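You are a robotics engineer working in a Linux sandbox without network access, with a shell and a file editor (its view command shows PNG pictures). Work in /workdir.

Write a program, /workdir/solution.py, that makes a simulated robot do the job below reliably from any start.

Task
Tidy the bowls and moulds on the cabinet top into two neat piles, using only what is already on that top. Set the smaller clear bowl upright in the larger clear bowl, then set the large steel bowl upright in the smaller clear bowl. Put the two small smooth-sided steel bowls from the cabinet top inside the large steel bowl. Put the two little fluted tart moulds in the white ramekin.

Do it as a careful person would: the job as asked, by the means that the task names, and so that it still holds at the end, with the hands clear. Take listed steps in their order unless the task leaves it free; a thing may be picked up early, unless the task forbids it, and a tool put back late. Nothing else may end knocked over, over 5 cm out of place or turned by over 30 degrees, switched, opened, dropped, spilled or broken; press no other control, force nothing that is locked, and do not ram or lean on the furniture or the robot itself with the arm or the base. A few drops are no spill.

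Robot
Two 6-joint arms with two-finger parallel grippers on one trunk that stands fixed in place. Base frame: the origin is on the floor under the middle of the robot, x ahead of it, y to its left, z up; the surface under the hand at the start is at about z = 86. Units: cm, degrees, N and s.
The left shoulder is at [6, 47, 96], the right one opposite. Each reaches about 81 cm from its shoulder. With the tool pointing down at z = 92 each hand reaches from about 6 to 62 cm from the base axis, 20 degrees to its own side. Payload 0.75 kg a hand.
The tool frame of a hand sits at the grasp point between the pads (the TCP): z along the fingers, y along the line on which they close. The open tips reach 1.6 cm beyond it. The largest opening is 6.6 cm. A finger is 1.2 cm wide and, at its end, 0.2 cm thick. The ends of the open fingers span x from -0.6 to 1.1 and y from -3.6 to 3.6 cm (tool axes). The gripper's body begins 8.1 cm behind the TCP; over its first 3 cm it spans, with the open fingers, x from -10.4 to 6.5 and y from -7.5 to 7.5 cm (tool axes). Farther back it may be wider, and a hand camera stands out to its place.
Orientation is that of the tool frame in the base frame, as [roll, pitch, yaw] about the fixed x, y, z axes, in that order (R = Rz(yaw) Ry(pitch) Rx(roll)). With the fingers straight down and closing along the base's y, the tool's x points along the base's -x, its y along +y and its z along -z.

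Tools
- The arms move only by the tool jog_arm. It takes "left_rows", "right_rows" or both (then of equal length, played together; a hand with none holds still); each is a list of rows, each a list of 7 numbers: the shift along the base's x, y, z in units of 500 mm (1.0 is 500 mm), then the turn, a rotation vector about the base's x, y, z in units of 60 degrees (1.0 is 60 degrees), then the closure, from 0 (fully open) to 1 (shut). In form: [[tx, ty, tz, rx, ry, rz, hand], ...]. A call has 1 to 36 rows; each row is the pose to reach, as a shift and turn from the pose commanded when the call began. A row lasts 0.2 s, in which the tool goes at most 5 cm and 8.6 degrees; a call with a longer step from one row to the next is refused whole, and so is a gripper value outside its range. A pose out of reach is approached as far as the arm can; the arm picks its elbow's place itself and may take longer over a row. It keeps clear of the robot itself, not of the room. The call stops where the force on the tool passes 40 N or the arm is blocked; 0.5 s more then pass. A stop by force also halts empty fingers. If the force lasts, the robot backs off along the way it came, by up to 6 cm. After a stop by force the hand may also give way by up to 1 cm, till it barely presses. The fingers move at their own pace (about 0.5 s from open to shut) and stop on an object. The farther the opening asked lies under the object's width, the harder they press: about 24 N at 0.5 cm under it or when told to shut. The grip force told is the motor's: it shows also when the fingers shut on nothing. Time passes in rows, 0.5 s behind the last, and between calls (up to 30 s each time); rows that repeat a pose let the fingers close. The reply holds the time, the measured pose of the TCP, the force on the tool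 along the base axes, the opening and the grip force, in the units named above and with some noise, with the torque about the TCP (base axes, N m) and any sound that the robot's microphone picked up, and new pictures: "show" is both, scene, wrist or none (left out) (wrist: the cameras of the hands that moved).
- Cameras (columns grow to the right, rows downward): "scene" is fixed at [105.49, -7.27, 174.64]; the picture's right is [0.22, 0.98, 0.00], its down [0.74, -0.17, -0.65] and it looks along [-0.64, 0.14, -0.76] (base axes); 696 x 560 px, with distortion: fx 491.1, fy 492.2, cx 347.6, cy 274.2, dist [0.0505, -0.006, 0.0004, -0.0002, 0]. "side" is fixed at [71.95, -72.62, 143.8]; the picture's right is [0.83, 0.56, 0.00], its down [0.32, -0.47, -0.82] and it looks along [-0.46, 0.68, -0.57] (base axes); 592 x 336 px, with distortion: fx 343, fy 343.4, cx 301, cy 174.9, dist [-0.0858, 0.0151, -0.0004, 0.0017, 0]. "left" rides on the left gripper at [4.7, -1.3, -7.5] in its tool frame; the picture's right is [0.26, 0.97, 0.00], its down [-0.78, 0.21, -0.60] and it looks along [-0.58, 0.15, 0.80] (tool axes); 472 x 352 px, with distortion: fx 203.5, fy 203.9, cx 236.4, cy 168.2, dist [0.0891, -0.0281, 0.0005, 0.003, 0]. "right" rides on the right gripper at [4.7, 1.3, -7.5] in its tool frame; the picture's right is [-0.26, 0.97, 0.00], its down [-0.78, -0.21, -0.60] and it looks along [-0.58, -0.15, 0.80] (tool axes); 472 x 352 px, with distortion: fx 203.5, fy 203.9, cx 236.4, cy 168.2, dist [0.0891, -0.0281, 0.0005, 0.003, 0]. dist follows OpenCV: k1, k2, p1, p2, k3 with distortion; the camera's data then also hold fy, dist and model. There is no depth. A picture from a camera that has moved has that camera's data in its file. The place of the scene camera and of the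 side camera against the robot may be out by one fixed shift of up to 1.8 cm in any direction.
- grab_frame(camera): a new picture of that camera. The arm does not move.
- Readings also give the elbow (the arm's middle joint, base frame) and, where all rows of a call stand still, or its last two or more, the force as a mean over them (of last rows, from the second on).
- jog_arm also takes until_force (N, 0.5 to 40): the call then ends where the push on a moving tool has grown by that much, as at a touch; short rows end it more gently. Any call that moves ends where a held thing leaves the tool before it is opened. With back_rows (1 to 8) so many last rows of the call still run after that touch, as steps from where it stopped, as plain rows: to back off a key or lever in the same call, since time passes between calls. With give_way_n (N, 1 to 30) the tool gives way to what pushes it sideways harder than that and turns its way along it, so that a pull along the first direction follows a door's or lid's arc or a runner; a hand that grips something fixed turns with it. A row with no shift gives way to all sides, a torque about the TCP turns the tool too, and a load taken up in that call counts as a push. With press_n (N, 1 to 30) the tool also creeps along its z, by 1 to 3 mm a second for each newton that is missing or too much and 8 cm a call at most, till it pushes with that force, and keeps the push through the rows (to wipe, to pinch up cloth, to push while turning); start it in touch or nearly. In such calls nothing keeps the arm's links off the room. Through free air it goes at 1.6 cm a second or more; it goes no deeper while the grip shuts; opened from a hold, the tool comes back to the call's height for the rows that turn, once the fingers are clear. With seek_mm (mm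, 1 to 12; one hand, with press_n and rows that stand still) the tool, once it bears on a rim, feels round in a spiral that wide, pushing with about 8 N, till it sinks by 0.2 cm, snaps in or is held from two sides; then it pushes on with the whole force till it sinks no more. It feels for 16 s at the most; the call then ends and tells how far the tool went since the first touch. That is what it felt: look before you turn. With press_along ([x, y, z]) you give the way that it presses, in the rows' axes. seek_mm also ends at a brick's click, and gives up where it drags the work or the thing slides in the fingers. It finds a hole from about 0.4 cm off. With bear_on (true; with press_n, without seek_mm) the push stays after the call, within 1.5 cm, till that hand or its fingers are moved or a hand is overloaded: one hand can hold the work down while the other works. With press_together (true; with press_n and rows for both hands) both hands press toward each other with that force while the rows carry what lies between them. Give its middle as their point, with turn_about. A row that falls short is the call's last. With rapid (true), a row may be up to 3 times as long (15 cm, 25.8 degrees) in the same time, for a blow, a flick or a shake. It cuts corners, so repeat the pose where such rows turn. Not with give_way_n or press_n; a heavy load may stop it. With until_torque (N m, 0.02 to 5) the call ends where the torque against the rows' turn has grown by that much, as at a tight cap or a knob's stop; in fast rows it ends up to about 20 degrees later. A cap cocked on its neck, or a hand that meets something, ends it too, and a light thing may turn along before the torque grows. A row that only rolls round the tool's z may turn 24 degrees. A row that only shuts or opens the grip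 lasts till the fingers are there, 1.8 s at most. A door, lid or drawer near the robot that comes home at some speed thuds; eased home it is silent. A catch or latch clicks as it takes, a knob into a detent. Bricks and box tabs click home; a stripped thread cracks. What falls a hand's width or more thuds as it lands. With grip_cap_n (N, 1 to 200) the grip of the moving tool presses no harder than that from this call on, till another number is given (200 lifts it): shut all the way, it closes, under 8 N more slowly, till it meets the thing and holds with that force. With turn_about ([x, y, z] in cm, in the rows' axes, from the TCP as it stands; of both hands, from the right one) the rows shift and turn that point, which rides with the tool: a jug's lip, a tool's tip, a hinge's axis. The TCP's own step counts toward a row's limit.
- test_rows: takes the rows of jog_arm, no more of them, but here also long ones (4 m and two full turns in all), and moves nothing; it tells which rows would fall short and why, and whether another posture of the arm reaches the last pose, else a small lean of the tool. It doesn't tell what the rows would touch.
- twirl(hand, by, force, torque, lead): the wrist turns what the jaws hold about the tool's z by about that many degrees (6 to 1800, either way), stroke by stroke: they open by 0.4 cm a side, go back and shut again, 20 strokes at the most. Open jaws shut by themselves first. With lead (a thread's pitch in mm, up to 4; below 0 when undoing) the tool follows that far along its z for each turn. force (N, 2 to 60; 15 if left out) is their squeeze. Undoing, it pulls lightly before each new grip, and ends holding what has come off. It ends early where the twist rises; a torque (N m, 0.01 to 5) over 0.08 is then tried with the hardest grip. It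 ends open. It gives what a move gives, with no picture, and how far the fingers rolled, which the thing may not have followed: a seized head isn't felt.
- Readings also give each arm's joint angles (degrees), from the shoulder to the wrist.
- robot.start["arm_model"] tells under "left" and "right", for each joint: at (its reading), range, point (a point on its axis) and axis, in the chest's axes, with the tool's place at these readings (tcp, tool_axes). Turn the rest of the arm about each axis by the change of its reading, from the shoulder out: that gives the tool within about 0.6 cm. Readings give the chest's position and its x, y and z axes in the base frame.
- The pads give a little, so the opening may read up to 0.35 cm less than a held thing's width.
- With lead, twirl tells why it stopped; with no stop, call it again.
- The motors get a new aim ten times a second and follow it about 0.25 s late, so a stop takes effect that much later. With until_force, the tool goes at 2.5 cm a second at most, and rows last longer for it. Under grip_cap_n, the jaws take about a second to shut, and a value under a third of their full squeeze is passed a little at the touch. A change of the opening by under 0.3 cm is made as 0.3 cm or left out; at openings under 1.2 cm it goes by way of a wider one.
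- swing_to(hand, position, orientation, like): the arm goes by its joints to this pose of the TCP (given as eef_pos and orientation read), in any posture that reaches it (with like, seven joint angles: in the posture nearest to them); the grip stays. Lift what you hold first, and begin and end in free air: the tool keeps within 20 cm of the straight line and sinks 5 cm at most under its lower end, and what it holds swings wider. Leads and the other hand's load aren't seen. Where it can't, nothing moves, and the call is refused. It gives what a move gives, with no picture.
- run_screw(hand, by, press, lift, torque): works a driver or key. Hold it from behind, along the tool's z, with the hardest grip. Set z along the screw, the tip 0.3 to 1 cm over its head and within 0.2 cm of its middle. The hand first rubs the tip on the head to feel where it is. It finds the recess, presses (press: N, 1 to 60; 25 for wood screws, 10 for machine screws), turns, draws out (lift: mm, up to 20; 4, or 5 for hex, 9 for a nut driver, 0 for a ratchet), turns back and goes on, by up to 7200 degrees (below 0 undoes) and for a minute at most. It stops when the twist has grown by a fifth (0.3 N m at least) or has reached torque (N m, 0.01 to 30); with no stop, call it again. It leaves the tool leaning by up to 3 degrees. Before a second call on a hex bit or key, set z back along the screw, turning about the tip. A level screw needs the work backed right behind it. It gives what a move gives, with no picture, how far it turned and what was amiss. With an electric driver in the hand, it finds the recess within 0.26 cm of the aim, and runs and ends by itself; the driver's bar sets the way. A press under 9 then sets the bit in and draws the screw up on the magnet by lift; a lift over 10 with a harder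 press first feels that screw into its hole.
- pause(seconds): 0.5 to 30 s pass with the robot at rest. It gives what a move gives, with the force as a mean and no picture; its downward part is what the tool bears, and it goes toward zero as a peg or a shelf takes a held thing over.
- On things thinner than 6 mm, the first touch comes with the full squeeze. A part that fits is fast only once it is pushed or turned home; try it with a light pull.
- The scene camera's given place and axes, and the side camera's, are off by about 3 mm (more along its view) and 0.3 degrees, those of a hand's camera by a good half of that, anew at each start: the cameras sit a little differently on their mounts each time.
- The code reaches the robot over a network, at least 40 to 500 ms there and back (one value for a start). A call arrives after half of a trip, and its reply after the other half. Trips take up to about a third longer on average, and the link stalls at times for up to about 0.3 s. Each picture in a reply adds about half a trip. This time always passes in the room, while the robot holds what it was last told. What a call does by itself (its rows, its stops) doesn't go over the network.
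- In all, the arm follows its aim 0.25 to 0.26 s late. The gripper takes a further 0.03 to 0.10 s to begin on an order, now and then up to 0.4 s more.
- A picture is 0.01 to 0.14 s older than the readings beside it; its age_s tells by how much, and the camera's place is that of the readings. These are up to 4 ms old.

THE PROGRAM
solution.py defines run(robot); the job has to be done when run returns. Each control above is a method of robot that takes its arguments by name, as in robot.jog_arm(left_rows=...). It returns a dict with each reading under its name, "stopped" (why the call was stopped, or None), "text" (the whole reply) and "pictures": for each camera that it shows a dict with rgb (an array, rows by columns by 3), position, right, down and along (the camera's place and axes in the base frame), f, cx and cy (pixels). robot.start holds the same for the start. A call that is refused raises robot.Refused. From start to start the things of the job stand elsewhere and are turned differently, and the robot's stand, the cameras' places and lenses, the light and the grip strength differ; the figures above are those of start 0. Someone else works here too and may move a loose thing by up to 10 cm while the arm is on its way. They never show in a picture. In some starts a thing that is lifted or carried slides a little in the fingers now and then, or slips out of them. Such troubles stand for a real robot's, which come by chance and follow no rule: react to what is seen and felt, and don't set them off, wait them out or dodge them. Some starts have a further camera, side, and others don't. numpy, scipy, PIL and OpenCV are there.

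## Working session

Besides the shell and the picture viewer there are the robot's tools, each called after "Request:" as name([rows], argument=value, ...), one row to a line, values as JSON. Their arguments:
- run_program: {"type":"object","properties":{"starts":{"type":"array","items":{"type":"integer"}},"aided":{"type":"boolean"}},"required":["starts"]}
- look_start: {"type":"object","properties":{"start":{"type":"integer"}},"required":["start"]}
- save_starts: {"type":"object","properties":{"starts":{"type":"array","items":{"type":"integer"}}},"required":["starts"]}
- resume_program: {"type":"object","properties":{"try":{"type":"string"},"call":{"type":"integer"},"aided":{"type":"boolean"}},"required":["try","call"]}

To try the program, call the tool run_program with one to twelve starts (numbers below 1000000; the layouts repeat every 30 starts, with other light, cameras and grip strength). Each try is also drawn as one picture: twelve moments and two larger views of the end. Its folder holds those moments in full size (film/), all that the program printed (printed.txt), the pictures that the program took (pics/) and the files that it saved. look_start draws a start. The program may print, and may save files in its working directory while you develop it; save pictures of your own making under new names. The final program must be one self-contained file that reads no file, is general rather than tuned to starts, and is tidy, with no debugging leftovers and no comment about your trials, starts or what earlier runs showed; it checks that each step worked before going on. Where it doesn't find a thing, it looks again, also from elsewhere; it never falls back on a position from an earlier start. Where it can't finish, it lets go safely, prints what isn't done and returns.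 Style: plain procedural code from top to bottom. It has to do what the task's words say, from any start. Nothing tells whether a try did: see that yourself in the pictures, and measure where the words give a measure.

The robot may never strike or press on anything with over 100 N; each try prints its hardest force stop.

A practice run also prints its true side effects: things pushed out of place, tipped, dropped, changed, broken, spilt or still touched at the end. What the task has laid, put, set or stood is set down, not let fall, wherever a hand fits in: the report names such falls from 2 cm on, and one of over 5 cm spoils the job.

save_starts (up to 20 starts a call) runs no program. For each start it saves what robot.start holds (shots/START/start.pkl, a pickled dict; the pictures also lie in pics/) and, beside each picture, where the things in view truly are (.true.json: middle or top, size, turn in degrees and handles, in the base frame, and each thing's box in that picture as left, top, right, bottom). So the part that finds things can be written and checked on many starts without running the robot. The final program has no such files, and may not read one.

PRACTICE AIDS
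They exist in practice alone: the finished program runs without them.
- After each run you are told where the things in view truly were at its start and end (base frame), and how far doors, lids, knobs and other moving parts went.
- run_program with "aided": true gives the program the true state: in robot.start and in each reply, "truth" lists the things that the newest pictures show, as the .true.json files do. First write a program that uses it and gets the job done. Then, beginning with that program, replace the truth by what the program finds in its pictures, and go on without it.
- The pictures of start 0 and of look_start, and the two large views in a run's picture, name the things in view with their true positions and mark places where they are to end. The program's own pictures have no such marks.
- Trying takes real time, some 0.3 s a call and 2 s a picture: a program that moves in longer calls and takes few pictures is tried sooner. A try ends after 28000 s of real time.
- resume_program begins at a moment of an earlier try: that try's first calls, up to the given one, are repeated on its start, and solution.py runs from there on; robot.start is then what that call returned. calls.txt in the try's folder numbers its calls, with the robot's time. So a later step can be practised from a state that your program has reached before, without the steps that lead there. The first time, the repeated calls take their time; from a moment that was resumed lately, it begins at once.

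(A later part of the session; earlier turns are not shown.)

```bash
cd /workdir && md5sum solution.py keep/final_027.py && python3 -m py_compile solution.py && wc -l solution.py && grep -nE "open\(|pickle|np\.load|imread|imwrite|truth|^import|^from" solution.py
```

```text
031321e8db00e283183dabcfeedeb725  solution.py
031321e8db00e283183dabcfeedeb725  keep/final_027.py
1122 solution.py
10:import cv2
11:import numpy as np
12:from scipy.spatial.transform import Rotation
```

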